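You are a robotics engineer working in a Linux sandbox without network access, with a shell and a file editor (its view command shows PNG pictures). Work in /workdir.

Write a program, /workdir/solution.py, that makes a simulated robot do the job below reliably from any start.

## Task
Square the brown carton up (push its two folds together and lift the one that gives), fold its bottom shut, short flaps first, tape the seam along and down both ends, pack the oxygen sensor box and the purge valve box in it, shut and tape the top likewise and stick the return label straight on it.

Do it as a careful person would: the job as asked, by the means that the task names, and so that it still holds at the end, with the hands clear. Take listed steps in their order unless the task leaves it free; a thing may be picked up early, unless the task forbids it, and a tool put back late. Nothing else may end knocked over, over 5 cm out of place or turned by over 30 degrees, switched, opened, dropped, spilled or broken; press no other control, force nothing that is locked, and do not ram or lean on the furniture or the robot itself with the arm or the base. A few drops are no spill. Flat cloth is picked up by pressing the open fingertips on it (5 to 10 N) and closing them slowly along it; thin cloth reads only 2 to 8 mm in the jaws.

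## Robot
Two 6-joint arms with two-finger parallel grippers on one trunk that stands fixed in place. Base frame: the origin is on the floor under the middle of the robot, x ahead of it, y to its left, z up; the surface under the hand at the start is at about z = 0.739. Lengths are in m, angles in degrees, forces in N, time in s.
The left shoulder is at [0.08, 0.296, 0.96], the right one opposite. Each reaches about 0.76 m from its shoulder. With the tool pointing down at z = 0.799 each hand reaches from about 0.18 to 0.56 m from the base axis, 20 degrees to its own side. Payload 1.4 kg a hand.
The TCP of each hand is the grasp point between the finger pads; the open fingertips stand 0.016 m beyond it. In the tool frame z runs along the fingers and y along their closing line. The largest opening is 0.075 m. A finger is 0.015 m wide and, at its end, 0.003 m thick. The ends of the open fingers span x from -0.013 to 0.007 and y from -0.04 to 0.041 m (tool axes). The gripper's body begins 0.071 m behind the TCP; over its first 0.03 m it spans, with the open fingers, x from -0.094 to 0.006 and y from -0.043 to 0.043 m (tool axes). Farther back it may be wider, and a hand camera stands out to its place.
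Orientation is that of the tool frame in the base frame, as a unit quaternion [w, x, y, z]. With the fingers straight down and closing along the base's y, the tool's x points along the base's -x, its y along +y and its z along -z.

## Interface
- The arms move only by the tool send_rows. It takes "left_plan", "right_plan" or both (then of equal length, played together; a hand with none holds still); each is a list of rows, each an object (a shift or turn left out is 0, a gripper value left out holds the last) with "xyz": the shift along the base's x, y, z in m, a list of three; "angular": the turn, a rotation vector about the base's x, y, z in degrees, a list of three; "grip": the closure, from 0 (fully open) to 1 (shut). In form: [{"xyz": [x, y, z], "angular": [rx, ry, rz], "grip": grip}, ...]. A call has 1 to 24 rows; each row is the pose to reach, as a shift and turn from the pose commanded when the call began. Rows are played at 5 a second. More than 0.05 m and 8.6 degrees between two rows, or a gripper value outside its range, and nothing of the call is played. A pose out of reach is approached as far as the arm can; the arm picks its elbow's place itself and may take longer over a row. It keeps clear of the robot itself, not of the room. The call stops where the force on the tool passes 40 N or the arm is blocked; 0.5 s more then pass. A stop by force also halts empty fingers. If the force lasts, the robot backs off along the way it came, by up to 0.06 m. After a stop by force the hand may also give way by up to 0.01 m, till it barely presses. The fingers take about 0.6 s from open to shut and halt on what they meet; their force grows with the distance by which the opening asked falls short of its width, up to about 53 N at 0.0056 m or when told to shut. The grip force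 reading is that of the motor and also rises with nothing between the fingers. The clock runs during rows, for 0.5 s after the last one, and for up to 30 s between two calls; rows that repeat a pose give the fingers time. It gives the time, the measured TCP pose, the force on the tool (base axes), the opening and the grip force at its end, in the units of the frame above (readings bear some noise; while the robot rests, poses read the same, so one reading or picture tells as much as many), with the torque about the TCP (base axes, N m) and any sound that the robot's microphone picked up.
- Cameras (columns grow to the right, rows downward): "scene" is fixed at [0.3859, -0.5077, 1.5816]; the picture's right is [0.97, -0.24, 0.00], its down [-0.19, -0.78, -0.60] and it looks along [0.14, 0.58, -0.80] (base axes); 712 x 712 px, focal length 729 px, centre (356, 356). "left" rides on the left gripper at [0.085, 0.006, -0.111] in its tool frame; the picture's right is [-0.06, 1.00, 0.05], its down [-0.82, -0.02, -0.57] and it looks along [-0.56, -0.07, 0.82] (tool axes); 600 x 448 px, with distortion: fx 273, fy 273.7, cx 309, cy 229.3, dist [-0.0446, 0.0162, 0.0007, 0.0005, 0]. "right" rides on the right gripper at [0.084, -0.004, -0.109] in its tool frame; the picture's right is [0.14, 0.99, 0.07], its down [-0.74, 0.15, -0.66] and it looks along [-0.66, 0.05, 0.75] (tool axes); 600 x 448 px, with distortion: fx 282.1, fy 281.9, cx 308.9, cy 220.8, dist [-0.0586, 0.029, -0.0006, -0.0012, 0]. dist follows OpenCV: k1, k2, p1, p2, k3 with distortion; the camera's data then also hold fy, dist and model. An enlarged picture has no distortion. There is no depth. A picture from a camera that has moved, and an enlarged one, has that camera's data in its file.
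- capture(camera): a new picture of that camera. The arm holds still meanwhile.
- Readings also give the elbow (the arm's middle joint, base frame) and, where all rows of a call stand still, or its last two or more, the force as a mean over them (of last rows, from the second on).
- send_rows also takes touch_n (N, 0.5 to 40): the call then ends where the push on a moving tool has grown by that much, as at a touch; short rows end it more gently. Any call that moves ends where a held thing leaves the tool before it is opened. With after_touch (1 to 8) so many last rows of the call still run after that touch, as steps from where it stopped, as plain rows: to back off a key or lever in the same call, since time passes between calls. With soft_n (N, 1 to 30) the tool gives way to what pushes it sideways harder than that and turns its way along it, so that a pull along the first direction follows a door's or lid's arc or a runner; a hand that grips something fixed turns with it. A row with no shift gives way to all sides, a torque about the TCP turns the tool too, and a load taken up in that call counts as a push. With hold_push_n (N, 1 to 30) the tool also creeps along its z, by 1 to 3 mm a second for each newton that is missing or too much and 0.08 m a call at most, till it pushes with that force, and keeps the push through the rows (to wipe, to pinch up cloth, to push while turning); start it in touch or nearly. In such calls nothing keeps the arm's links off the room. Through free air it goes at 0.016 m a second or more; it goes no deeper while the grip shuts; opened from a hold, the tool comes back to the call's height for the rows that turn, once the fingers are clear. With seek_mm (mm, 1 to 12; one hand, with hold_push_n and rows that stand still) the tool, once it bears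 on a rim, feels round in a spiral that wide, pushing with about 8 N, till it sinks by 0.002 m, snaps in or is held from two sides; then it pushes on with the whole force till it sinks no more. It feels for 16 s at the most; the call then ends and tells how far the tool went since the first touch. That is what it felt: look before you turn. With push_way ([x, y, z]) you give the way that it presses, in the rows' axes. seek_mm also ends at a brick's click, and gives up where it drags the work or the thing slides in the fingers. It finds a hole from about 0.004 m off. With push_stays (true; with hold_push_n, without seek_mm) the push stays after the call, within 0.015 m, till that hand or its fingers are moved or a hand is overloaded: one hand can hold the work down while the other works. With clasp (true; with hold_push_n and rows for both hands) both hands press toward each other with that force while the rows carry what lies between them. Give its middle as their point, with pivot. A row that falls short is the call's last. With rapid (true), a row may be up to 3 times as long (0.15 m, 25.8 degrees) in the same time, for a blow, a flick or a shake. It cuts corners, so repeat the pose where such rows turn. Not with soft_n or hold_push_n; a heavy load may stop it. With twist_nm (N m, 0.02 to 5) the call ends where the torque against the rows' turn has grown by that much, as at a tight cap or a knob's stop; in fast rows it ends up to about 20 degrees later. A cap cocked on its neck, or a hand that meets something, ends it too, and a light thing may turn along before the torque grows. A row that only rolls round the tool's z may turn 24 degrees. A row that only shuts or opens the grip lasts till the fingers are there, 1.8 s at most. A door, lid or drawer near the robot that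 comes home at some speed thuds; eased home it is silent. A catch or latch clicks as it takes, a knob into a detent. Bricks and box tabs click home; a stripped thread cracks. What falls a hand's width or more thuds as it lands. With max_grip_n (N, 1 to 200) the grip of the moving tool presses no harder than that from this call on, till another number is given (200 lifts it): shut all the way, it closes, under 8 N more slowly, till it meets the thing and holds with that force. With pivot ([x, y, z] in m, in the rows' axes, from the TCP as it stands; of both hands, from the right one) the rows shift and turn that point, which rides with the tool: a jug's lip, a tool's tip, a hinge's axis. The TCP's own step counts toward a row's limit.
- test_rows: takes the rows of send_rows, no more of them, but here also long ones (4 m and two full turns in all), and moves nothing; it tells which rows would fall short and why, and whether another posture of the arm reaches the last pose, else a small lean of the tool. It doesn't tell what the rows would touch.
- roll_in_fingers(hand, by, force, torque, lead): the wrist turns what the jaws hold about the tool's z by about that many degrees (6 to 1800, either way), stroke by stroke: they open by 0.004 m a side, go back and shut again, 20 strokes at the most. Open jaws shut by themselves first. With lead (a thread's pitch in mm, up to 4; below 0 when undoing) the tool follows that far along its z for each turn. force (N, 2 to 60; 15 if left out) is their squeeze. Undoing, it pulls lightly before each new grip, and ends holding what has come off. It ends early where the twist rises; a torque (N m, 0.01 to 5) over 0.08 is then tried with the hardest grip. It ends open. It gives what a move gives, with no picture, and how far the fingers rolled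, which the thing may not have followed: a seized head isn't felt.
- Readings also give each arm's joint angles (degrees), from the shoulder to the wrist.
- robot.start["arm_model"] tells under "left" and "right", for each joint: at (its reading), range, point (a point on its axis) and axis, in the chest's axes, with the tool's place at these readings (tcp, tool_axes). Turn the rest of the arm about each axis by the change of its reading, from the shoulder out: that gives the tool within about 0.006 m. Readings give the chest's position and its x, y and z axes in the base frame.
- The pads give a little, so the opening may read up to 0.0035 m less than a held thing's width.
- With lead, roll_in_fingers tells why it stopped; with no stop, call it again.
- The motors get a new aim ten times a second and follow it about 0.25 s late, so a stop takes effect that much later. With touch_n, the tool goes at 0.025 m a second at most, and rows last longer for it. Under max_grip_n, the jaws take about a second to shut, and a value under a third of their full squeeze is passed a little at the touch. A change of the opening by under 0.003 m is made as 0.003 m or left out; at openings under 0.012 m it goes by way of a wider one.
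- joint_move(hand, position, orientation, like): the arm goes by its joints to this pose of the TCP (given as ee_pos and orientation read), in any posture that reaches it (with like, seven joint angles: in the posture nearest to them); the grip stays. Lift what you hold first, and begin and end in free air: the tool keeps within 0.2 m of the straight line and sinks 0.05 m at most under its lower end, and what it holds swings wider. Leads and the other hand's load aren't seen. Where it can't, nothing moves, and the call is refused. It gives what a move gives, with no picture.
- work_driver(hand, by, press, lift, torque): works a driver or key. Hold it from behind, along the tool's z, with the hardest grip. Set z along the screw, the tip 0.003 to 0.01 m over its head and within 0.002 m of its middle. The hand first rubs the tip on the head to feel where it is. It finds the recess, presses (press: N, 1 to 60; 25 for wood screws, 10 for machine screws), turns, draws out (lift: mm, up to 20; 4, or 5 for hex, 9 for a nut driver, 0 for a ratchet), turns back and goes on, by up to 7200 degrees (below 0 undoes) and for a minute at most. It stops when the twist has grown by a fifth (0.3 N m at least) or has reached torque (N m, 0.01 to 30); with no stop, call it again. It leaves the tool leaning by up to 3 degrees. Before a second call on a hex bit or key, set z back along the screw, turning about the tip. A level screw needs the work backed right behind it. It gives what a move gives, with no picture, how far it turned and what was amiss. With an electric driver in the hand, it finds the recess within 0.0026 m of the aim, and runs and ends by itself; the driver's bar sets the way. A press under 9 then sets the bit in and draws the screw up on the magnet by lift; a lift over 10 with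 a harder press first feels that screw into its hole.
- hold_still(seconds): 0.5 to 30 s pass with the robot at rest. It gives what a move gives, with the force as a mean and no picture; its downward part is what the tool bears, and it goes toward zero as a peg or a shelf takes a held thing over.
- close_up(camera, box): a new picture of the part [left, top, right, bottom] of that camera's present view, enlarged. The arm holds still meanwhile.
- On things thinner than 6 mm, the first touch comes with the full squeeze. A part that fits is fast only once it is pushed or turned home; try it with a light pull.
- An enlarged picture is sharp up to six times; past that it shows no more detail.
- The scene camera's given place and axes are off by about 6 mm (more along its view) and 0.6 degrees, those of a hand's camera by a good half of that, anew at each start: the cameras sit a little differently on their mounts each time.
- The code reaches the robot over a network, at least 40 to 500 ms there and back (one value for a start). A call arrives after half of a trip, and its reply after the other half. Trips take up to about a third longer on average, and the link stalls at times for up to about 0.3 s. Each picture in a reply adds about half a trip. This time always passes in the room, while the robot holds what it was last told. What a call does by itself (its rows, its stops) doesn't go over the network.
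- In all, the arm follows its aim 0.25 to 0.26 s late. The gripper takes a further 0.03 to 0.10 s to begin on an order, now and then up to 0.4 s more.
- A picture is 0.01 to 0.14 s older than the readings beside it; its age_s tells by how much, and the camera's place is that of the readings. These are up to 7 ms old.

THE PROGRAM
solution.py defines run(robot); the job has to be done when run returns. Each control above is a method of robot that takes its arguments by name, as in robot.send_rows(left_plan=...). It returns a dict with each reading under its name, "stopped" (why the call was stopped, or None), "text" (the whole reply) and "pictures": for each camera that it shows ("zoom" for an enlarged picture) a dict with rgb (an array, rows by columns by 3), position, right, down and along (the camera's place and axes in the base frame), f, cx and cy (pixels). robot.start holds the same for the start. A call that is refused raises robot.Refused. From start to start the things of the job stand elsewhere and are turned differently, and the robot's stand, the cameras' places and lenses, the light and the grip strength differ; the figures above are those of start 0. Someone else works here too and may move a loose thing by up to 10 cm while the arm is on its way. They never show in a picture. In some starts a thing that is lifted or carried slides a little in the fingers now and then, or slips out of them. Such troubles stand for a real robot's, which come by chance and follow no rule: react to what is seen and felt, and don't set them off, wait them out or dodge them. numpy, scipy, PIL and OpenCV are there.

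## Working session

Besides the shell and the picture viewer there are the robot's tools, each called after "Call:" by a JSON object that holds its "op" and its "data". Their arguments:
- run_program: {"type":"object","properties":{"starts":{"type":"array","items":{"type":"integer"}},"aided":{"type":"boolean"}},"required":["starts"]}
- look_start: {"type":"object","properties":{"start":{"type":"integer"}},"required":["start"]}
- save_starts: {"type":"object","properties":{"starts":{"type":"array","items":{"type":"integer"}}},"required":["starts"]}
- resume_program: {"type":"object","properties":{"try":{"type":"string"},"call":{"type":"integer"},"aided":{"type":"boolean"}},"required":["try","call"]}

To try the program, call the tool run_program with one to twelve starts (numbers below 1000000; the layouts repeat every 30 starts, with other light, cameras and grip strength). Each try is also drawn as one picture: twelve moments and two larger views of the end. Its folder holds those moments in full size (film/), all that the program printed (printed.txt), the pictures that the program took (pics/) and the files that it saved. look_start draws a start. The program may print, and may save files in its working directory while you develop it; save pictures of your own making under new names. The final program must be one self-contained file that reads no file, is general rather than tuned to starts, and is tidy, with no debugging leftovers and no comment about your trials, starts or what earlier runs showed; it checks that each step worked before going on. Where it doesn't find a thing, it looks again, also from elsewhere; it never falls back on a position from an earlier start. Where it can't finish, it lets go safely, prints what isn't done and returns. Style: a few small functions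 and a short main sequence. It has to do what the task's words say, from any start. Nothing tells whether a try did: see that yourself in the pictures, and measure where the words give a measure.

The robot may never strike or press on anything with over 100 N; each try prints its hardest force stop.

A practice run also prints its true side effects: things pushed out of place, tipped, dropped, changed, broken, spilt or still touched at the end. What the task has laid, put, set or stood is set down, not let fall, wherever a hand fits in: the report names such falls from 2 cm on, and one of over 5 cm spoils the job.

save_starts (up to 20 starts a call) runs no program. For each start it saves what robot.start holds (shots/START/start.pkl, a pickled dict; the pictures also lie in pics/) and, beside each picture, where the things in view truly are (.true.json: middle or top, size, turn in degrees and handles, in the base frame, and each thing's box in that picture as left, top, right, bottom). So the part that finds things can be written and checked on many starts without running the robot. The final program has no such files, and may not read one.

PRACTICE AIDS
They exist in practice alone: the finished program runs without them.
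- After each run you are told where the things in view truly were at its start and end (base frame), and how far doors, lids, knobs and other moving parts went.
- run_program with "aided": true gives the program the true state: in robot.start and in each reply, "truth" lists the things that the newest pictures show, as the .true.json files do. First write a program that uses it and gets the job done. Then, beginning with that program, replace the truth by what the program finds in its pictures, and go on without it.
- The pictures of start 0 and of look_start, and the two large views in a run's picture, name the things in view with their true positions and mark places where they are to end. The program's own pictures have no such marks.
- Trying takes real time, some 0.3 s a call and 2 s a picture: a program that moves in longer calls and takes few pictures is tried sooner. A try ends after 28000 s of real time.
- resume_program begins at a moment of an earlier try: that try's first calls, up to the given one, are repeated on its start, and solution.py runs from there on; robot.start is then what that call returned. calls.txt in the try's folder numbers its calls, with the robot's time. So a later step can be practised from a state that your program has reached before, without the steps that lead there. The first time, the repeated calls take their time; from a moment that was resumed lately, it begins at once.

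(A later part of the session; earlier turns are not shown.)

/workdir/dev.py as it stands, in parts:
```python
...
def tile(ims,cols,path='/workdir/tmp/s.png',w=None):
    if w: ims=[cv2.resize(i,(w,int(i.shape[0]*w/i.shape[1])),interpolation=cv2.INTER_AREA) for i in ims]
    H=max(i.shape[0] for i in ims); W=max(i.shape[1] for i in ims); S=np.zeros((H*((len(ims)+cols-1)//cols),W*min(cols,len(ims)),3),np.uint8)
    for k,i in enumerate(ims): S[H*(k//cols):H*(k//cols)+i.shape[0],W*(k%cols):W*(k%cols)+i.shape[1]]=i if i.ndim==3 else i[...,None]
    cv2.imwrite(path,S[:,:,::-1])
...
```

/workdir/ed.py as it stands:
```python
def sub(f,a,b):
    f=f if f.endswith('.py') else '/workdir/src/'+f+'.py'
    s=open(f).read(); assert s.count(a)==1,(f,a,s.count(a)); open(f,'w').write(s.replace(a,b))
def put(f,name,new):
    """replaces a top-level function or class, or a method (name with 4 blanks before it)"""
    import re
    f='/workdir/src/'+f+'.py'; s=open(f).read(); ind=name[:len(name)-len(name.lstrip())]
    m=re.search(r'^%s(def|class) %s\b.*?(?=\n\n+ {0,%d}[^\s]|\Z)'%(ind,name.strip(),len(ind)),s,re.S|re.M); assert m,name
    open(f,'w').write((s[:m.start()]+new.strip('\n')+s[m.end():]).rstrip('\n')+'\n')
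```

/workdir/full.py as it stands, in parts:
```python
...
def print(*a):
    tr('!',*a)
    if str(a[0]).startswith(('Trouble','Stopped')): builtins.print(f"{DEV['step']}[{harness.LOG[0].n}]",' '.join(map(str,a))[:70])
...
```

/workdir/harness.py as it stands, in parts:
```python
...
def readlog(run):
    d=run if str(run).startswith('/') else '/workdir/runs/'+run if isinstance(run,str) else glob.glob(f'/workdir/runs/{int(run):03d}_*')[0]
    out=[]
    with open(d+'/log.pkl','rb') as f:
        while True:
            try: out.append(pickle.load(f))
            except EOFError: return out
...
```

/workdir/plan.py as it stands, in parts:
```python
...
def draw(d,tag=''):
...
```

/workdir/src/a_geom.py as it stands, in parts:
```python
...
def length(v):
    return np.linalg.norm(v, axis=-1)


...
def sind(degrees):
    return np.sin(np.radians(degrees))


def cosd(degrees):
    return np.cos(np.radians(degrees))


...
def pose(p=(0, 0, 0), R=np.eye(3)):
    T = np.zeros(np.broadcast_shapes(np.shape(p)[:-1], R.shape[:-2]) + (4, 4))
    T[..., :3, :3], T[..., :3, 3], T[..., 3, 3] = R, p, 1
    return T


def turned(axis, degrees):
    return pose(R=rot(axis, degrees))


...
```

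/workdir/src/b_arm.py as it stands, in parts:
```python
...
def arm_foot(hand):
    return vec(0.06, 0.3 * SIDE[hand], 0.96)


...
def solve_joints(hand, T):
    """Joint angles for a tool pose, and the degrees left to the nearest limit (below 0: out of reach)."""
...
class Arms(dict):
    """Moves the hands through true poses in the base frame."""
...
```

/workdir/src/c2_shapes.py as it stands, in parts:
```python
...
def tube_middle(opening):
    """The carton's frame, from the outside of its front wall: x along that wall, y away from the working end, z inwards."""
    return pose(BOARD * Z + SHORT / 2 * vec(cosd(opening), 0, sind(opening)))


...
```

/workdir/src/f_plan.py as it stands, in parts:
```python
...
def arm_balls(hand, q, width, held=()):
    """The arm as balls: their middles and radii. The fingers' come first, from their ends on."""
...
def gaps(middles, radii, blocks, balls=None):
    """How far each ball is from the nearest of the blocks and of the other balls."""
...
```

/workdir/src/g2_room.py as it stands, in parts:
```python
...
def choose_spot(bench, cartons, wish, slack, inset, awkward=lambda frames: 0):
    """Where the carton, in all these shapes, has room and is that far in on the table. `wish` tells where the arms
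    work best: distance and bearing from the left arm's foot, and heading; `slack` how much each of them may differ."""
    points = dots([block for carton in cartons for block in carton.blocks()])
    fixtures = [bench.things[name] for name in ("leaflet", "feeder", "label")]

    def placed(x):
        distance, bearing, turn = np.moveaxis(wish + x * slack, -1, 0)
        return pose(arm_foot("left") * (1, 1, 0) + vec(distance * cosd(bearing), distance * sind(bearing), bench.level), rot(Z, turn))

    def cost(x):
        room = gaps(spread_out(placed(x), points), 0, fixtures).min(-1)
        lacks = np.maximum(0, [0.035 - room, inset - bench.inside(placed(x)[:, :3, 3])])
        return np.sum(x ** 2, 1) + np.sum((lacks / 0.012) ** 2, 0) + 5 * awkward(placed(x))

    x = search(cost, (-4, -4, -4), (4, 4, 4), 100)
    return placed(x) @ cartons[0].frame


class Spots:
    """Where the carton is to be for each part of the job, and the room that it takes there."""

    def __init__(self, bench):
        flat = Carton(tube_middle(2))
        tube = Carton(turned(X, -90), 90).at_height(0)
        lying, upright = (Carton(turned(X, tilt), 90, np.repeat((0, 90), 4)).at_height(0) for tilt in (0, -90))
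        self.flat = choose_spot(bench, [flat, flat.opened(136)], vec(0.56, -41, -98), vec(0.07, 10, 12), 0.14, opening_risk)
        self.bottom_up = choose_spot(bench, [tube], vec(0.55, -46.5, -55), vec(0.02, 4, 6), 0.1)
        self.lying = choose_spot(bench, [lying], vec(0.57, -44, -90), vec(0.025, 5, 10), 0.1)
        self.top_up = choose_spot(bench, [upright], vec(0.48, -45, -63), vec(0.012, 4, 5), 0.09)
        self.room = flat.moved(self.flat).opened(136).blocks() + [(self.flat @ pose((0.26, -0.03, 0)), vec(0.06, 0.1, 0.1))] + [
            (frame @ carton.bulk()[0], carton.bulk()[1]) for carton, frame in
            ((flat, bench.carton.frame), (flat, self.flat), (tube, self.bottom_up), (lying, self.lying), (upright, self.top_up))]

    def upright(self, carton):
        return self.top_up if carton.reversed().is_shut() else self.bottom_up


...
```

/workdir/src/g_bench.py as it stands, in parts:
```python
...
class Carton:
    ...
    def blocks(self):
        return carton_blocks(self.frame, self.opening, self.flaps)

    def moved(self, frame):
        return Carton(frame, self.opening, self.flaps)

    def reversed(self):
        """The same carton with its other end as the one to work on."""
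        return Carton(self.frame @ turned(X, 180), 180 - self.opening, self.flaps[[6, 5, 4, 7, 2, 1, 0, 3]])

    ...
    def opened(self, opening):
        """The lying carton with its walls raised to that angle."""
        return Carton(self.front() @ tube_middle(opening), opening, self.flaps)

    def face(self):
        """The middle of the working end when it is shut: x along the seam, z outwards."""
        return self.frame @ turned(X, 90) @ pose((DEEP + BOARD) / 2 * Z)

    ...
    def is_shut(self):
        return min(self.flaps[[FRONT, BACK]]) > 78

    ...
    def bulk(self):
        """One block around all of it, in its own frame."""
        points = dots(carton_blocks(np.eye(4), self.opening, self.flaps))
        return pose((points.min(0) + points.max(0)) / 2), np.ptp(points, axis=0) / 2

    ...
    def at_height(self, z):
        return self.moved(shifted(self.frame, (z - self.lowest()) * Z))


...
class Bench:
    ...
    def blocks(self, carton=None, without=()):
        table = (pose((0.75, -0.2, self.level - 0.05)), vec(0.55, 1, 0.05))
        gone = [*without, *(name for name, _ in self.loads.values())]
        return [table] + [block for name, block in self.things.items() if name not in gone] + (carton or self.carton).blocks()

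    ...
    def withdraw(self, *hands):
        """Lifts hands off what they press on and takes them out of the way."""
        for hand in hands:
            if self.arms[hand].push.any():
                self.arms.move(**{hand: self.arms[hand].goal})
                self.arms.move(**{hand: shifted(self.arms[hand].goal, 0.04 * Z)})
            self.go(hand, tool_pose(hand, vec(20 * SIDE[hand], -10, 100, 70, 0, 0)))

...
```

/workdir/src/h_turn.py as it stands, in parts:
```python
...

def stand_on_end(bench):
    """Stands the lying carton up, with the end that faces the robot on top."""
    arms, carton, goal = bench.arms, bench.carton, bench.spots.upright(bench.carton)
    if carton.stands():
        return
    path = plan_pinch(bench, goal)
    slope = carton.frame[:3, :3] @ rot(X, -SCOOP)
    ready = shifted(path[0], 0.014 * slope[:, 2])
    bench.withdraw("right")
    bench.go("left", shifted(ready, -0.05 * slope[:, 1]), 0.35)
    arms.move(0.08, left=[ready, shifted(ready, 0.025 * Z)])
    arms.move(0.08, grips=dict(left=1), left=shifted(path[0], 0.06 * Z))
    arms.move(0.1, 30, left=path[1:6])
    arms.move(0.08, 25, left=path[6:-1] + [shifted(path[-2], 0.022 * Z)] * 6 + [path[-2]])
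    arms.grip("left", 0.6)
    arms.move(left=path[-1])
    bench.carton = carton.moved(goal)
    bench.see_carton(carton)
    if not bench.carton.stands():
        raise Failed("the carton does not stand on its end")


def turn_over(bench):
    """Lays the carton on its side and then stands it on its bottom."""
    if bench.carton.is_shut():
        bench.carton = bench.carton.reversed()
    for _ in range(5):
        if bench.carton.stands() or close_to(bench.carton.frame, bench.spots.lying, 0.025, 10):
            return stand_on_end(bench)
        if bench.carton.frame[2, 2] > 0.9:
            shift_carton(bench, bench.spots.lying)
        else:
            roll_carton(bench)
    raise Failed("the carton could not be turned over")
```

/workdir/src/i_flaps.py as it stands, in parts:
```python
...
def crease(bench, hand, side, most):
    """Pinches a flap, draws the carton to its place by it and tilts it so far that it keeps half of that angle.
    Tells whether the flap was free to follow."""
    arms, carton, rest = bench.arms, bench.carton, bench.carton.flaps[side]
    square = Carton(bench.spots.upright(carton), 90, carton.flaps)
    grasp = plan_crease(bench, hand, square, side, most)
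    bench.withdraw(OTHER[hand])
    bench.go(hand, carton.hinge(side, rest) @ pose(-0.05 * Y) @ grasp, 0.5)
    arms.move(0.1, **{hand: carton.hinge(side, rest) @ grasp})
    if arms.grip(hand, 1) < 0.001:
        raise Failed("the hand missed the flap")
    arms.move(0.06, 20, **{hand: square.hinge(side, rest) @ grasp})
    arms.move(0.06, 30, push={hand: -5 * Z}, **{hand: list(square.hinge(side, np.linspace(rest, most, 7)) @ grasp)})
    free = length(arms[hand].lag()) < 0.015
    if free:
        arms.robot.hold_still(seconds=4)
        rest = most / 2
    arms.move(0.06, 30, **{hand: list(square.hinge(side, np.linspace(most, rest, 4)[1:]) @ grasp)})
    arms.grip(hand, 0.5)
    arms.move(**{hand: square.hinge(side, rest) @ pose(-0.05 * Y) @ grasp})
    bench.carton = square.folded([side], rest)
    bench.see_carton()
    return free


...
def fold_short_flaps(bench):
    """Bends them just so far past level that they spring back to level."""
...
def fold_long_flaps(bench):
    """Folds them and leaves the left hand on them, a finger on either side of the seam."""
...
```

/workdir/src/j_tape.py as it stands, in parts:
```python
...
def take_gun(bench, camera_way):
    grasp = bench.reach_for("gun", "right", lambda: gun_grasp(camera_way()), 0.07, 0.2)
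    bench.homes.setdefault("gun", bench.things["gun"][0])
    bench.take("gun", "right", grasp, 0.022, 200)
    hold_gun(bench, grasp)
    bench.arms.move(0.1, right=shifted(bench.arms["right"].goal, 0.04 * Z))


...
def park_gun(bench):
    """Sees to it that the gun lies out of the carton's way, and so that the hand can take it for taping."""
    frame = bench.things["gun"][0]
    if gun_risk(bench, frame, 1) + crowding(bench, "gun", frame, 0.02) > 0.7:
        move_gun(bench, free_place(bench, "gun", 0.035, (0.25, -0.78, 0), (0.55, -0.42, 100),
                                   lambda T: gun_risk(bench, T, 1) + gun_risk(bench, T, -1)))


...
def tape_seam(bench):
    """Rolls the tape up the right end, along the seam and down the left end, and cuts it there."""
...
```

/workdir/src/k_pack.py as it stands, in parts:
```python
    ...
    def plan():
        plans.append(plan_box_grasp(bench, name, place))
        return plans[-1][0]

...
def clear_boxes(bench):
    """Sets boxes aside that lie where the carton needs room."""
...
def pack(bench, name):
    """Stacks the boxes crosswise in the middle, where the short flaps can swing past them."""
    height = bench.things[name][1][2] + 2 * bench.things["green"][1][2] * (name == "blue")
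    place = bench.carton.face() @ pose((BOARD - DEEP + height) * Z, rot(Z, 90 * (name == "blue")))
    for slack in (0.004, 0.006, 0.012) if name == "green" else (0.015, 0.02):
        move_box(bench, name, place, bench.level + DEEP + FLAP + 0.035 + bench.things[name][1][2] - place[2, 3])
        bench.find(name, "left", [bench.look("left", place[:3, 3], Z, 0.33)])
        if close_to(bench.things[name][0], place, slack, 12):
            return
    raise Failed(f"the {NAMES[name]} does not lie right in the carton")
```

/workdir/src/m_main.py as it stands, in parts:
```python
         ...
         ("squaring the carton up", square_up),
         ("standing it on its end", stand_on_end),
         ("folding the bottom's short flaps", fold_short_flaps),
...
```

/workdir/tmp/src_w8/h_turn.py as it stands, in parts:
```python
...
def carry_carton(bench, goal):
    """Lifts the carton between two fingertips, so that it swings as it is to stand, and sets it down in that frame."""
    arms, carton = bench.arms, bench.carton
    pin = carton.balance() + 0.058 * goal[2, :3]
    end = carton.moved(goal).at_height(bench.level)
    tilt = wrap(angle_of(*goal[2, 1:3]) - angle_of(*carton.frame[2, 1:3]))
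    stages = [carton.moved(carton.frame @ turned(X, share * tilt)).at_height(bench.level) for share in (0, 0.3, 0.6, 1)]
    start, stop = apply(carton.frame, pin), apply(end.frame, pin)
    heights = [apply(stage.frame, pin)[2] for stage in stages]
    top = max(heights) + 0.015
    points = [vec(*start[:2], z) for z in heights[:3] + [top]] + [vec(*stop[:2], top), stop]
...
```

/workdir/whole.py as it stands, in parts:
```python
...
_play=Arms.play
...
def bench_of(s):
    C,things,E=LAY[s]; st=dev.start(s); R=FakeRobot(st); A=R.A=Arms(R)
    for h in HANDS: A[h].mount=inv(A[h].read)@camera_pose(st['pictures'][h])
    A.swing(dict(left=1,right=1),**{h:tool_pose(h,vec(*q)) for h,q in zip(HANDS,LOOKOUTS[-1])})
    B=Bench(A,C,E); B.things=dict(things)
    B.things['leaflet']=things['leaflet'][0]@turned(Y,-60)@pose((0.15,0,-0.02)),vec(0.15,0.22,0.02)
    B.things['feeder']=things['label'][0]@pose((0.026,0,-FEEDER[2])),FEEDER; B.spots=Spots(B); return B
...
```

```bash
cd /workdir && cat > tmp/t.py <<'EOF'
import sys; sys.argv=sys.argv[:1]+sys.argv[1:]; __name__='x'
exec(open('/workdir/whole.py').read())
names=['f']*24+['b%d'%i for i in range(9)]+['m1','m2','m3']+['br']*4+['cam']+['w1','w2','w3']+['fo1','fo2','fo3','fo4','elbow','u1','u2']
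B=bench_of(int(sys.argv[1])); park_gun(B)
B.carton=Carton(B.spots.top_up,90,[20,92,20,92,90,90,90,90]); B.things.pop('green'); B.things.pop('blue')
fold_long_flaps(B); take_gun(B,lambda:1)
def play(s,waiting,*a):
    for row in waiting[::3]+waiting[-1:]:
        q=[solve_joints(h,row.get(h,s[h].told))[0] for h in HANDS]
        b=[arm_balls(h,qq,s[h].width) for h,qq in zip(HANDS,q)]
        d=length(b[0][0][:,None]-b[1][0])-b[0][1][:,None]-b[1][1]; i,j=np.unravel_index(d.argmin(),d.shape)
        if d.min()<0.015: print(sys._getframe(3).f_lineno,'%.0f'%(1000*d.min()),names[i],b[0][0][i].round(2),names[j],b[1][0][j].round(2),q[0].round(),q[1].round())
    return _play(s,waiting,*a)
Arms.play=play
def cost_note(*a): print(a)
print(B.carton.face().round(2))
tape_seam(B)
EOF
python3 tmp/t.py 0; grep -n "keeps clear\|clear of\|robot's own\|other arm" runs/101_start5/trace.txt | head; python3 - <<'EOF'
import sys; sys.path.insert(0,'/workdir')
import harness
for l in harness.readlog('101_start5'):
    t=l['reply'].get('text','')
    if 'out of reach' in t or l['reply'].get('stopped'): print(l['n'],t[:400].replace('\n',' | '))
EOF
```

```text
[[ 0.45  0.89  0.    0.4 ]
 [-0.89  0.45  0.   -0.04]
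 [ 0.    0.    1.    0.84]
 [ 0.    0.    0.    1.  ]]
('hold_beside_seam', array([ -0.08,   0.06,   2.49, -42.12, -56.51]), 5.2060988865322075)
143 4 elbow [0.23 0.24 1.17] b8 [0.24 0.13 1.12] [-20.  37. 106.  34.  27.  32.] [ 73.  12. 120. -41.  49. -21.]
143 -14 elbow [0.23 0.24 1.17] b8 [0.22 0.16 1.1 ] [-20.  37. 106.  34.  27.  32.] [ 77.  18. 114. -41.  53. -29.]
143 -15 elbow [0.23 0.24 1.17] b7 [0.22 0.17 1.1 ] [-20.  37. 106.  34.  27.  32.] [ 79.  24. 109. -42.  57. -35.]
143 -18 elbow [0.23 0.24 1.17] b6 [0.21 0.17 1.09] [-20.  37. 106.  34.  27.  32.] [ 82.  31. 105. -44.  59. -42.]
143 -10 u1 [0.15 0.27 1.06] b8 [0.18 0.23 1.03] [-20.  37. 106.  34.  27.  32.] [ 83.  37. 100. -46.  61. -48.]
143 -4 u1 [0.15 0.27 1.06] b7 [0.19 0.23 1.03] [-20.  37. 106.  34.  27.  32.] [ 84.  41.  99. -48.  62. -52.]
144 15 u1 [0.15 0.27 1.06] w1 [0.12 0.17 1.07] [-20.  37. 106.  34.  27.  32.] [ 83.  41. 100. -45.  66. -55.]
144 11 u1 [0.15 0.27 1.06] w1 [0.13 0.17 1.06] [-20.  37. 106.  34.  27.  32.] [ 82.  41. 101. -43.  69. -59.]
145 13 u1 [0.15 0.27 1.06] w1 [0.13 0.17 1.05] [-20.  37. 106.  34.  27.  32.] [ 82.  42. 102. -44.  69. -58.]
147 5 u1 [0.15 0.27 1.06] b8 [0.19 0.22 1.02] [-20.  37. 106.  34.  27.  32.] [ 82.  36. 105. -48.  59. -36.]
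454:10[466] ! [466] right hand out of reach, approached as far as the arm can row 14 (row 14: the arm would meet the other arm; short by 0.006 m and 1.0 degrees)
514:10[526] ! [526] right hand out of reach, approached as far as the arm can row 11 (row 11: the arm would meet the other arm; short by 0.008 m and 2.0 degrees)
582:10[591] ! [591] right hand out of reach, approached as far as the arm can row 8 (row 8: the arm would meet the other arm; short by 0.004 m and 1.0 degrees)
642:10[651] ! [651] right hand out of reach, approached as far as the arm can row 8 (row 8: the arm would meet the other arm; short by 0.007 m and 2.0 degrees)
466 t: 1014.2 | left_ee_pos: [0.4243, 0.0845, 0.8414] | left_orientation: [0.192, 0.206, 0.794, -0.539] | left_wrist_force: [-0.8, 0.7, 22.9] | left_wrist_torque: [-0.17, 0.02, 0.06] | left_grip_width: 0.0 | left_grasp_force: 42.3 | left_joint angles: [9.6, 37.5, 0.0, 113.8, -5.8, 24.8, 2.9] | left_elbow: [0.2381, 0.2699, 1.1688] | right_ee_pos: [0.2977, 0.1847, 0.9956] | right_orientation: [0.669, -0.416, 0.603, -0.128]
526 t: 1141.0 | left_ee_pos: [0.4191, 0.2276, 0.8423] | left_orientation: [0.39, 0.196, 0.789, -0.433] | left_wrist_force: [-1.3, 0.0, 25.5] | left_wrist_torque: [-0.2, -0.06, 0.03] | left_grip_width: 0.0 | left_grasp_force: 41.1 | left_joint angles: [-12.2, 25.5, 0.0, 134.6, -18.8, 24.4, -14.7] | left_elbow: [0.1909, 0.328, 1.1981] | right_ee_pos: [0.2969, 0.2757, 1.0081] | right_orientation: [0.685, -0.47, 0.556, 0.019
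534 t: 1158.6 | left_ee_pos: [0.4034, 0.2617, 0.879] | left_orientation: [0.394, 0.2, 0.783, -0.438] | left_wrist_force: [0.4, -1.4, -0.5] | left_wrist_torque: [0.03, 0.0, 0.03] | left_grip_width: 0.03 | left_grasp_force: 0.0 | left_joint angles: [-19.2, 18.7, 0.0, 130.0, 6.6, 19.6, -30.3] | left_elbow: [0.159, 0.3339, 1.2099] | right_ee_pos: [0.4778, -0.6468, 0.845] | right_orientation: [-0.009, 0.973, 0.229, 0.036] | rig
591 t: 1274.0 | left_ee_pos: [0.4313, 0.2345, 0.8411] | left_orientation: [0.379, 0.173, 0.767, -0.488] | left_wrist_force: [0.3, -0.3, 23.5] | left_wrist_torque: [-0.22, -0.03, 0.07] | left_grip_width: 0.0 | left_grasp_force: 41.4 | left_joint angles: [-14.4, 32.0, 0.0, 128.8, -18.2, 17.4, -11.8] | left_elbow: [0.2148, 0.3399, 1.1842] | right_ee_pos: [0.3196, 0.2675, 1.0223] | right_orientation: [0.674, -0.45, 0.584, 0.
651 t: 1398.8 | left_ee_pos: [0.4341, 0.235, 0.8405] | left_orientation: [0.314, 0.05, 0.787, -0.528] | left_wrist_force: [0.5, -1.0, 23.3] | left_wrist_torque: [-0.25, -0.01, 0.11] | left_grip_width: 0.0 | left_grasp_force: 40.8 | left_joint angles: [-15.0, 34.4, 0.0, 128.1, -22.2, 18.6, 6.9] | left_elbow: [0.223, 0.3438, 1.178] | right_ee_pos: [0.3237, 0.2705, 1.0168] | right_orientation: [0.687, -0.423, 0.589, 0.043] | 
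659 t: 1416.0 | left_ee_pos: [0.4177, 0.2677, 0.8759] | left_orientation: [0.316, 0.056, 0.779, -0.539] | left_wrist_force: [0.3, -0.6, -0.8] | left_wrist_torque: [-0.07, -0.01, 0.03] | left_grip_width: 0.03 | left_grasp_force: 0.1 | left_joint angles: [-21.2, 28.7, 0.0, 122.7, 7.1, 13.6, -12.3] | left_elbow: [0.197, 0.353, 1.192] | right_ee_pos: [0.4797, -0.6472, 0.8404] | right_orientation: [-0.007, 0.975, 0.221, 0.032
```

```bash
cd /workdir && cat > tmp/t.py <<'EOF'
import sys; __name__='x'
exec(open('/workdir/whole.py').read())
import itertools
top=int(sys.argv[1]); M={}
def play(s,waiting,*a):
    if sys._getframe(2).f_code.co_name=='roll':
      for row in waiting[::2]+waiting[-1:]:
        q=[solve_joints(h,row.get(h,s[h].told)) for h in HANDS]
        b=[arm_balls(h,qq[0],s[h].width) for h,qq in zip(HANDS,q)]
        d=length(b[0][0][24:,None]-b[1][0][24:])-b[0][1][24:,None]-b[1][1][24:]
        M['gap']=min(M.get('gap',99),1000*d.min()); M['spare']=min(M.get('spare',99),q[1][1]); M['trunk']=min(M.get('trunk',99),1000*gaps(b[1][0][:44],b[1][1][:44],TRUNK).min())
    return _play(s,waiting,*a)
Arms.play=play
def cost_note(what,hand,v):
    k=what[:8].split('<')[0]+stage
    if k[:3] not in('tur','fre','cho','way'): M[k]=max(M.get(k,0),v)
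for d,b,h in eval(sys.argv[2]):
    stage='';B=bench_of(0); park_gun(B); M.clear()
    for k in('green','blue','label','feeder','leaflet'): B.things.pop(k)
    c=Carton(pose(arm_foot('left')+vec(d*cosd(b),d*sind(b),0),rot(Z,h)@rot(X,-90)),90,[0,0,0,0]+[90*top]*4).at_height(B.level)
    B.carton=c; B.spots.top_up=B.spots.bottom_up=c.frame
    try:
        stage='S'; fold_short_flaps(B); stage='L'; fold_long_flaps(B); stage=''; take_gun(B,lambda:1); tape_seam(B)
    except Failed as e: print(e)
    print(d,b,h,' '.join(f'{k.replace("plan_","")} {v:.1f}' for k,v in M.items()),flush=True)
EOF
(python3 tmp/t.py 1 "itertools.product((.52,.56),(-42,-47,-52),(-55,-63,-71))" > tmp/w1.txt 2>&1 &) ; python3 tmp/t.py 1 "itertools.product((.48,.60),(-42,-47,-52),(-55,-63,-71))" > tmp/w2.txt; sleep 10; cat tmp/w1.txt tmp/w2.txt
```

```text
0.52 -42 -55 creS 0.8 FoldS 0.2 creL 0.7 FoldL 0.0 gap 10.5 spare 27.9 trunk -5.6 hold_bes 2.8
0.52 -42 -63 creS 0.8 FoldS 0.2 creL 0.8 FoldL 0.0 gap -21.5 spare 25.0 trunk -4.0 hold_bes 6.3
0.52 -42 -71 creS 0.9 FoldS 0.2 creL 1.0 FoldL 0.0 gap -58.3 spare 19.4 trunk 10.5 hold_bes 15.6
0.52 -47 -55 creS 0.8 FoldS 0.2 creL 0.7 FoldL 0.0 gap 33.2 spare 23.6 trunk -7.0 hold_bes 1.2
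0.52 -47 -63 creS 0.6 FoldS 0.2 creL 0.8 FoldL 0.0 gap 1.2 spare 21.8 trunk -6.0 hold_bes 4.0
0.52 -47 -71 creS 0.8 FoldS 0.3 creL 0.9 FoldL 0.0 gap -32.8 spare 16.7 trunk -3.9 hold_bes 7.9
0.52 -52 -55 creS 0.9 FoldS 0.3 creL 0.7 FoldL 0.0 gap 59.6 spare 20.2 trunk -16.7 hold_bes 0.2
0.52 -52 -63 creS 0.7 FoldS 0.2 creL 0.7 FoldL 0.0 gap 23.1 spare 17.4 trunk -10.9 hold_bes 2.1
0.52 -52 -71 creS 0.8 FoldS 0.2 creL 0.8 FoldL 0.0 gap -10.1 spare 13.0 trunk -9.5 hold_bes 5.4
0.56 -42 -55 creS 0.9 FoldS 0.2 creL 0.9 FoldL 0.0 gap 7.7 spare 23.6 trunk -5.2 hold_bes 2.7
0.56 -42 -63 creS 0.8 FoldS 0.2 creL 1.0 FoldL 0.0 gap -27.5 spare 29.2 trunk 5.7 hold_bes 6.1
0.56 -42 -71 creS 0.8 FoldS 0.2 creL 1.3 FoldL 0.0 gap -40.6 spare 23.6 trunk 28.3 hold_bes 17.4
0.56 -47 -55 creS 1.0 FoldS 0.2 creL 0.9 FoldL 0.0 gap 34.6 spare 18.6 trunk -6.8 hold_bes 1.1
0.56 -47 -63 creS 0.7 FoldS 0.2 creL 1.0 FoldL 0.0 gap -0.6 spare 26.3 trunk -6.2 hold_bes 3.9
0.56 -47 -71 creS 0.7 FoldS 0.2 creL 1.1 FoldL 0.0 gap -41.1 spare 20.9 trunk 3.0 hold_bes 8.7
0.56 -52 -55 creS 1.3 FoldS 0.3 creL 0.9 FoldL 0.0 gap 59.2 spare 15.1 trunk -10.3 hold_bes 0.3
0.56 -52 -63 creS 0.8 FoldS 0.2 creL 0.9 FoldL 0.0 gap 20.8 spare 21.4 trunk -9.4 hold_bes 2.0
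0.56 -52 -71 creS 0.7 FoldS 0.2 creL 1.0 FoldL 0.0 gap -14.6 spare 17.1 trunk -8.2 hold_bes 5.1
0.48 -42 -55 creS 0.8 FoldS 0.2 creL 0.7 FoldL 0.0 gap 4.4 spare 26.5 trunk -5.5 hold_bes 3.0
0.48 -42 -63 creS 0.8 FoldS 0.2 creL 0.7 FoldL 0.0 gap -19.1 spare 20.9 trunk -4.2 hold_bes 6.6
0.48 -42 -71 creS 1.0 FoldS 0.3 creL 0.8 FoldL 0.0 gap -52.4 spare 15.5 trunk -0.4 hold_bes 16.9
0.48 -47 -55 creS 0.6 FoldS 0.2 creL 0.7 FoldL 0.0 gap 25.7 spare 22.8 trunk -10.8 hold_bes 2.1
0.48 -47 -63 creS 0.7 FoldS 0.2 creL 0.7 FoldL 0.0 gap -3.6 spare 17.7 trunk -9.1 hold_bes 4.3
0.48 -47 -71 creS 0.9 FoldS 0.3 creL 0.7 FoldL 0.0 gap -26.7 spare 12.8 trunk -7.6 hold_bes 9.8
0.48 -52 -55 creS 0.8 FoldS 0.3 creL 0.7 FoldL 0.0 gap 49.1 spare 18.1 trunk -36.6 hold_bes 1.5
0.48 -52 -63 creS 0.8 FoldS 0.2 creL 0.7 FoldL 0.0 gap 14.4 spare 13.7 trunk -23.1 hold_bes 2.3
0.48 -52 -71 creS 0.8 FoldS 0.3 creL 0.7 FoldL 0.0 gap -7.0 spare 9.4 trunk -11.9 hold_bes 5.7
0.6 -42 -55 creS 1.3 FoldS 0.3 creL 1.2 FoldL 0.0 gap 2.6 spare 19.8 trunk 3.8 hold_bes 3.0
0.6 -42 -63 creS 0.9 FoldS 0.2 creL 1.4 FoldL 0.0 gap -38.5 spare 28.8 trunk 22.5 hold_bes 6.4
0.6 -42 -71 creS 0.9 FoldS 0.2 creL 2.0 FoldL 0.1 gap -44.0 spare 28.1 trunk 49.0 hold_bes 17.8
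0.6 -47 -55 creS 1.3 FoldS 0.3 creL 1.2 FoldL 0.0 gap 29.1 spare 14.0 trunk -6.8 hold_bes 1.4
0.6 -47 -63 creS 0.9 FoldS 0.2 creL 1.3 FoldL 0.0 gap -9.1 spare 22.5 trunk -2.3 hold_bes 4.1
0.6 -47 -71 creS 0.7 FoldS 0.2 creL 1.6 FoldL 0.0 gap -53.5 spare 25.6 trunk 16.8 hold_bes 9.6
0.6 -52 -55 creS 1.7 FoldS 0.2 creL 1.2 FoldL 0.0 gap 57.3 spare 9.6 trunk -7.4 hold_bes 0.3
0.6 -52 -63 creS 1.0 FoldS 0.2 creL 1.2 FoldL 0.0 gap 17.0 spare 17.7 trunk -7.1 hold_bes 2.3
0.6 -52 -71 creS 0.8 FoldS 0.2 creL 1.3 FoldL 0.0 gap -24.2 spare 21.8 trunk -5.2 hold_bes 5.4
```

```bash
cd /workdir && python3 - <<'EOF'
from ed import *
sub('tmp/t.py',"M['trunk']=min(M.get('trunk',99),1000*gaps(b[1][0][:44],b[1][1][:44],TRUNK).min())","""g=1000*gaps(b[1][0][:44],b[1][1][:44],TRUNK)
        if g.min()<M.get('trunk',99): M['trunk']=g.min(); M['ball']=g.argmin(); M['line']=sys._getframe(3).f_lineno; M.update(zip('xyz',100*b[1][0][g.argmin()]))""")
EOF
(python3 tmp/t.py 0 "[(d,b,b+r) for d in(.55,) for b in(-42,-47,-52) for r in (-9,-4,1)]" > tmp/w1.txt 2>&1 &) ; python3 tmp/t.py 1 "[(d,b,b+r) for d in(.52,) for b in(-38,-43,-48) for r in (-8,-3)]" > tmp/w2.txt; sleep 10; cat tmp/w1.txt tmp/w2.txt; grep -h "would meet" runs/*/trace.txt | sed 's/.*would meet//' | cut -d';' -f1 | sort | uniq -c
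cat > tmp/p.py <<'EOF'
import sys; __name__='x'
exec(open('/workdir/whole.py').read())
def cost_note(what,hand,v):
    if what.startswith(('plan_box','plan_rise')): print(what[5:9],'%.1f'%v,hand[:2] if what[5]=='b' else '',end=' ')
for d,r in [(d,r) for d in(.42,.45,.48,.51) for r in(-18,-6)]:
    b=-44; B=bench_of(0)
    for k in('label','feeder','leaflet'): B.things.pop(k)
    c=Carton(pose(arm_foot('left')+vec(d*cosd(b),d*sind(b),0),rot(Z,b+r)@rot(X,-90)),90,[0,0,0,0]+[90]*4).at_height(B.level)
    B.carton=c; B.withdraw('right'); print(d,r,end=' '); pack(B,'green'); pack(B,'blue'); print()
EOF
python3 tmp/p.py
```

```text
0.55 -42 -51 creS 1.8 FoldS 0.5 creL 1.2 FoldL 0.0 gap -2.6 spare 35.7 hold_bes 4.5 trunk 80.4 ball 43.0 line 145.0 x 14.0 y -0.7 z 104.5
0.55 -42 -46 creS 2.2 FoldS 0.5 creL 1.2 FoldL 0.0 gap 29.8 spare 31.1 hold_bes 2.2 trunk 79.9 ball 43.0 line 145.0 x 12.9 y -3.5 z 104.5
0.55 -42 -41 creS 2.8 FoldS 0.4 creL 1.3 FoldL 0.0 gap 60.0 spare 26.8 hold_bes 0.5 trunk 79.6 ball 43.0 line 145.0 x 12.0 y -6.3 z 104.5
0.55 -47 -56 creS 1.3 FoldS 0.2 creL 1.2 FoldL 0.0 gap 0.6 spare 30.0 hold_bes 4.5 trunk 69.2 ball 40.0 line 145.0 x 22.0 y -4.1 z 97.9
0.55 -47 -51 creS 1.6 FoldS 0.5 creL 1.2 FoldL 0.0 gap 29.1 spare 30.2 hold_bes 2.2 trunk 64.5 ball 40.0 line 145.0 x 21.4 y -5.9 z 97.9
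0.55 -47 -46 creS 1.6 FoldS 0.5 creL 1.3 FoldL 0.0 gap 61.7 spare 26.0 hold_bes 0.4 trunk 61.4 ball 40.0 line 145.0 x 20.9 y -7.8 z 97.8
0.52 -38 -46 creS 1.4 FoldS 0.5 creL 0.7 FoldL 0.0 gap 29.9 spare 21.9 hold_bes 1.2 trunk -5.2 ball 43.0 line 145.0 x 13.5 y 1.2 z 96.0
0.52 -38 -41 creS 1.5 FoldS 0.2 creL 0.7 FoldL 0.0 gap 54.1 spare 16.4 hold_bes 0.2 trunk -5.4 ball 43.0 line 145.0 x 12.6 y -1.7 z 96.0
0.52 -43 -51 creS 0.9 FoldS 0.5 creL 0.7 FoldL 0.0 gap 34.8 spare 22.6 hold_bes 1.2 trunk -6.2 ball 43.0 line 145.0 x 11.8 y 0.5 z 95.9
0.52 -43 -46 creS 1.1 FoldS 0.5 creL 0.7 FoldL 0.0 gap 56.2 spare 17.2 hold_bes 0.2 trunk -6.5 ball 43.0 line 145.0 x 10.7 y -2.3 z 95.9
0.52 -48 -56 creS 0.8 FoldS 0.2 creL 0.7 FoldL 0.0 gap 35.9 spare 24.0 hold_bes 1.2 trunk -7.8 ball 34.0 line 145.0 x 13.5 y 8.2 z 94.5
0.52 -48 -51 creS 1.0 FoldS 0.5 creL 0.7 FoldL 0.0 gap 58.4 spare 18.8 hold_bes 0.2 trunk -9.0 ball 33.0 line 145.0 x 14.8 y 6.9 z 94.4
     14  the other arm
      7  the robot's body
0.42 -18 box_ 5.0 [ 0.77 35.  ] rise 1.5  box_ 1.0 [ 0.76 -0.59] rise 0.1  
0.42 -6 box_ 6.8 [ 0.76 35.  ] rise 1.5  box_ 1.0 [ 0.71 -0.06] rise 0.1  
0.45 -18 box_ 4.0 [ 0.81 24.49] rise 0.7  box_ 1.0 [ 0.77 -0.6 ] rise 0.1  
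0.45 -6 box_ 4.0 [ 0.39 30.18] rise 1.8  box_ 1.0 [ 0.76 -0.56] rise 0.1  
0.48 -18 box_ 2.3 [-0.28  5.9 ] rise 0.5  box_ 1.0 [ 0.76 -0.58] rise 0.1  
0.48 -6 box_ 3.5 [-0.58  8.1 ] rise 0.6  box_ 1.0 [ 0.76 -0.56] rise 0.1  
0.51 -18 box_ 3.1 [-1.   15.09] rise 1.0  box_ 1.5 [ 0.86 -3.48] rise 0.2  
0.51 -6 box_ 3.1 [-1.   15.17] rise 1.2  box_ 1.9 [ 0.79 -0.85] rise 0.2  
```

```bash
cd /workdir && grep -l "robot's body" runs/*/trace.txt | while read f; do echo $f $(grep -B1 "robot's body" $f | grep -v "robot's body" | grep -v '^--' | awk '{print $1,$3}' | head -3); done; cat plan.py; cat tmp/o.py
```

```text
runs/087_start3/trace.txt 2[71] 0.89 2[74] let_go:31
runs/096_start4/trace.txt 5[170] leave:94<fold_long_flaps:152 5[176] let_go:32
runs/101_start0/trace.txt 7[422] go:125<move_box:59 7[425] let_go:26
runs/101_start1/trace.txt 9[454] go:125<turn_to:147
"""plan.py run step ...: plan views of the bench"""
exec(open('/workdir/off.py').read())
def draw(d,tag=''):
    im=np.full((420,640,3),255,np.uint8)
    def px(p): p=np.asarray(p); return np.stack([(0.6-p[...,1])*420,(1.0-p[...,0])*420],-1).astype(np.int32)
    def box(T,h,c): cv2.polylines(im,[cv2.convexHull(px(apply(T,corners(-h,h))))],True,c,1)
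    for E in d['edges']: cv2.polylines(im,[px(apply(E,[(0,-2,0),(0,2,0)]))],False,(120,120,120),1)
    for k,(T,h) in d['things'].items(): box(T,h,dict(green=(0,160,0),blue=(0,0,255),gun=(255,0,0)).get(k,(0,0,0)))
    box(*TRUNK[0],(0,0,0))
    for b,c in zip(d['spots']['room'][-5:],((200,200,200),(200,120,0),(255,0,255),(0,200,200),(120,0,200))): box(*b,c)
    for h in HANDS: cv2.circle(im,tuple(px(arm_foot(h))),4,(0,0,0),-1)
    cv2.putText(im,tag,(5,20),0,0.7,(0,0,0),2); return im
if __name__=='__main__':
    dev.tile([draw(pickle.load(open(f'/workdir/runs/{r}/step_{k}.pkl','rb'))[1],r) for r,k in zip(sys.argv[1::2],sys.argv[2::2])],3,'/workdir/tmp/v.png')
__name__='x'
exec(open('/workdir/whole.py').read())
for s in CACHED:
    C,things,E=LAY[s]; B=bench_of(s); flat=Carton(tube_middle(2)); pts=dots(flat.blocks()+flat.opened(136).blocks())
    F=B.spots.flat@inv(tube_middle(2))
    for tag,T in (('is',C),('spot',F)):
        room={n:round(1000*float(gaps(apply(T,pts),0,[B.things[n]]).min())) for n in ('leaflet','feeder','label')}
        rs=[risk("left", on_ledge(T, *p), [], margin=0.005) for p in ((-0.13, 0.004, 16), (-0.15, 0.03))]+[risk("right", U, []) for U in (at_fold(T, 0.305, 0.03), on_wall(T, 45))]
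        print(s if tag=='is' else '   |',(T[:2,3]*100).round().astype(int),round(heading(T[:3,0])),*room.values(),'in',round(1000*B.inside(T[:3,3])),np.round(rs,1),end='\n' if tag=='spot' else '')
```

```bash
cd /workdir && python3 - <<'EOF'
from ed import *
sub('g2_room','rot(Z, turn))','rot(Z, bearing + turn))')
sub('g2_room','distance and bearing from the left arm\'s foot, and heading;','distance and bearing from the left arm\'s foot, and a turn;')
put('g2_room','Spots','''
class Spots:
    """Where the carton is to be for each part of the job, and the room that it takes there."""

    def __init__(self, bench):
        flat = Carton(tube_middle(2))
        tube = Carton(turned(X, -90), 90).at_height(0)
        lying, upright = (Carton(turned(X, tilt), 90, np.repeat((0, 90), 4)).at_height(0) for tilt in (0, -90))
        self.flat = choose_spot(bench, [flat, flat.opened(136)], vec(0.56, -41, -57), vec(0.07, 10, 12), 0.14, opening_risk)
        self.bottom_up = choose_spot(bench, [tube], vec(0.545, -48, -4.5), vec(0.02, 4, 2), 0.1)
        self.lying = choose_spot(bench, [lying], vec(0.56, -44, -46), vec(0.025, 5, 10), 0.1)
        self.packing = choose_spot(bench, [upright], vec(0.48, -45, -18), vec(0.01, 4, 5), 0.09)
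        self.top_up = choose_spot(bench, [upright], vec(0.52, -48, -7.5), vec(0.025, 4, 2), 0.09)
        self.room = flat.moved(self.flat).opened(136).blocks() + [(self.flat @ pose((0.26, -0.03, 0)), vec(0.06, 0.1, 0.1))] + [
            (frame @ carton.bulk()[0], carton.bulk()[1]) for carton, frame in
            ((flat, bench.carton.frame), (flat, self.flat), (tube, self.bottom_up), (lying, self.lying), (upright, self.packing), (upright, self.top_up))]
''')
sub('i_flaps','bench.spots.upright(carton)','bench.spots.top_up if carton.reversed().is_shut() else bench.spots.bottom_up')
sub('h_turn','def stand_on_end(bench):','def stand_on_end(bench, goal):')
sub('h_turn','arms, carton, goal = bench.arms, bench.carton, bench.spots.upright(bench.carton)','arms, carton = bench.arms, bench.carton')
sub('h_turn','return stand_on_end(bench)','return stand_on_end(bench, bench.spots.packing)')
sub('m_main','its end", stand_on_end)','its end", lambda bench: stand_on_end(bench, bench.spots.bottom_up))')
sub('k_pack','''    for slack in (0.004''','''    bench.withdraw("right")
    for slack in (0.004''')
sub('plan.py',"[-5:],((200,200,200),(200,120,0),(255,0,255),(0,200,200),(120,0,200))","[-7:],((200,120,0),(200,200,200),(200,120,0),(255,0,255),(0,200,200),(120,0,200),(250,180,250))")
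EOF
cat > tmp/v.py <<'EOF'
__name__='x'
exec(open('/workdir/whole.py').read()); _l=harness.load; 
src=open('/workdir/plan.py').read().replace("exec(open('/workdir/off.py').read())",''); exec(src)
ims=[]
for s in map(int,sys.argv[1:]):
    OUT.clear(); B=bench_of(s); clear_boxes(B); park_gun(B); print(s,OUT)
    ims.append(draw(dict(edges=B.edges,things=B.things,spots=B.spots.__dict__),str(s)))
dev.tile(ims,3,'/workdir/tmp/v.png')
EOF
python3 tmp/v.py 1 2 3 10 11 14; python3 tmp/o.py
```

```text
1 ['choose_spot  13.3', 'choose_spot  1.1']
2 ['choose_spot  3.1', 'way<reach_for right 18/19  spare 1  1.4']
3 ['choose_spot  12.6', 'free_place  2.2', 'free_place  3.2']
10 ['choose_spot  7.1']
11 ['choose_spot  2.4', 'choose_spot  1.4', 'choose_spot  9.2', 'choose_spot  2.1', 'free_place  3.4']
14 ['choose_spot  4.6', 'choose_spot  3.9', 'way<reach_for right 18/19  spare 1  1.4', 'way<put_gun right 0/8  spare 3  1.0']
0 [46  1] -91 118 -1 15 in 180 [0. 0. 0. 0.]   | [48 -6] -98 90 47 57 in 200 [0. 0. 0. 0.]
1 [ 43 -20] -107 6 1 21 in 208 [4.8 2.2 0.  0. ]   | [47 -4] -96 -7 -8 28 in 229 [0. 0. 0. 0.]
2 [ 43 -15] -49 20 85 83 in 173 [ 95.4 126.  111.8  61.1]   | [ 46 -20] -114 101 28 27 in 198 [0. 0. 0. 0.]
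3 [ 40 -10] -103 150 13 39 in 172 [0. 6. 0. 0.]   | [45  2] -111 185 6 7 in 186 [0.  0.5 0.  0. ]
4 [41 -5] -48 36 102 111 in 131 [24.8 41.  72.4 37.3]   | [46 -9] -100 33 44 55 in 179 [0. 0. 0. 0.]
5 [ 52 -11] -85 73 23 41 in 220 [12.3  3.2 13.6 10.4]   | [47 -9] -101 120 35 48 in 174 [0. 0. 0. 0.]
7 [ 48 -21] -68 61 36 35 in 171 [102.5 107.2  88.6  49.5]   | [ 45 -21] -118 127 30 46 in 147 [0. 0. 0. 0.]
8 [ 38 -15] -91 156 10 21 in 100 [1.8 8.  0.1 0.1]   | [ 43 -26] -130 98 17 20 in 170 [0.  0.1 0.  0. ]
9 [ 53 -24] -83 76 17 33 in 211 [96.3 80.4 75.7 44.2]   | [ 46 -20] -117 128 32 40 in 142 [0. 0. 0. 0.]
10 [ 46 -23] -84 25 -6 3 in 192 [61.6 51.6 24.2 19.4]   | [ 44 -24] -125 43 21 24 in 176 [0.  0.1 0.  0. ]
11 [ 53 -26] -119 89 22 29 in 209 [22.6  0.7  0.   0. ]   | [ 49 -10] -98 165 23 35 in 127 [0. 0. 0. 0.]
14 [ 36 -23] -82 150 43 55 in 141 [50.9 65.3 17.6  6. ]   | [ 46 -18] -111 44 17 17 in 235 [0.  0.1 0.  0. ]
15 [ 42 -15] -103 101 41 52 in 135 [0.  3.4 0.  0. ]   | [ 46 -14] -106 58 33 45 in 174 [0. 0. 0. 0.]
16 [ 41 -11] -79 81 28 21 in 166 [14.5 12.6 10.2  3.5]   | [ 45 -11] -96 23 30 38 in 201 [0.  0.1 0.  0. ]
18 [ 41 -14] -95 153 40 22 in 148 [0.  4.2 0.  0. ]   | [ 46 -18] -113 101 34 30 in 202 [0. 0. 0. 0.]
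```

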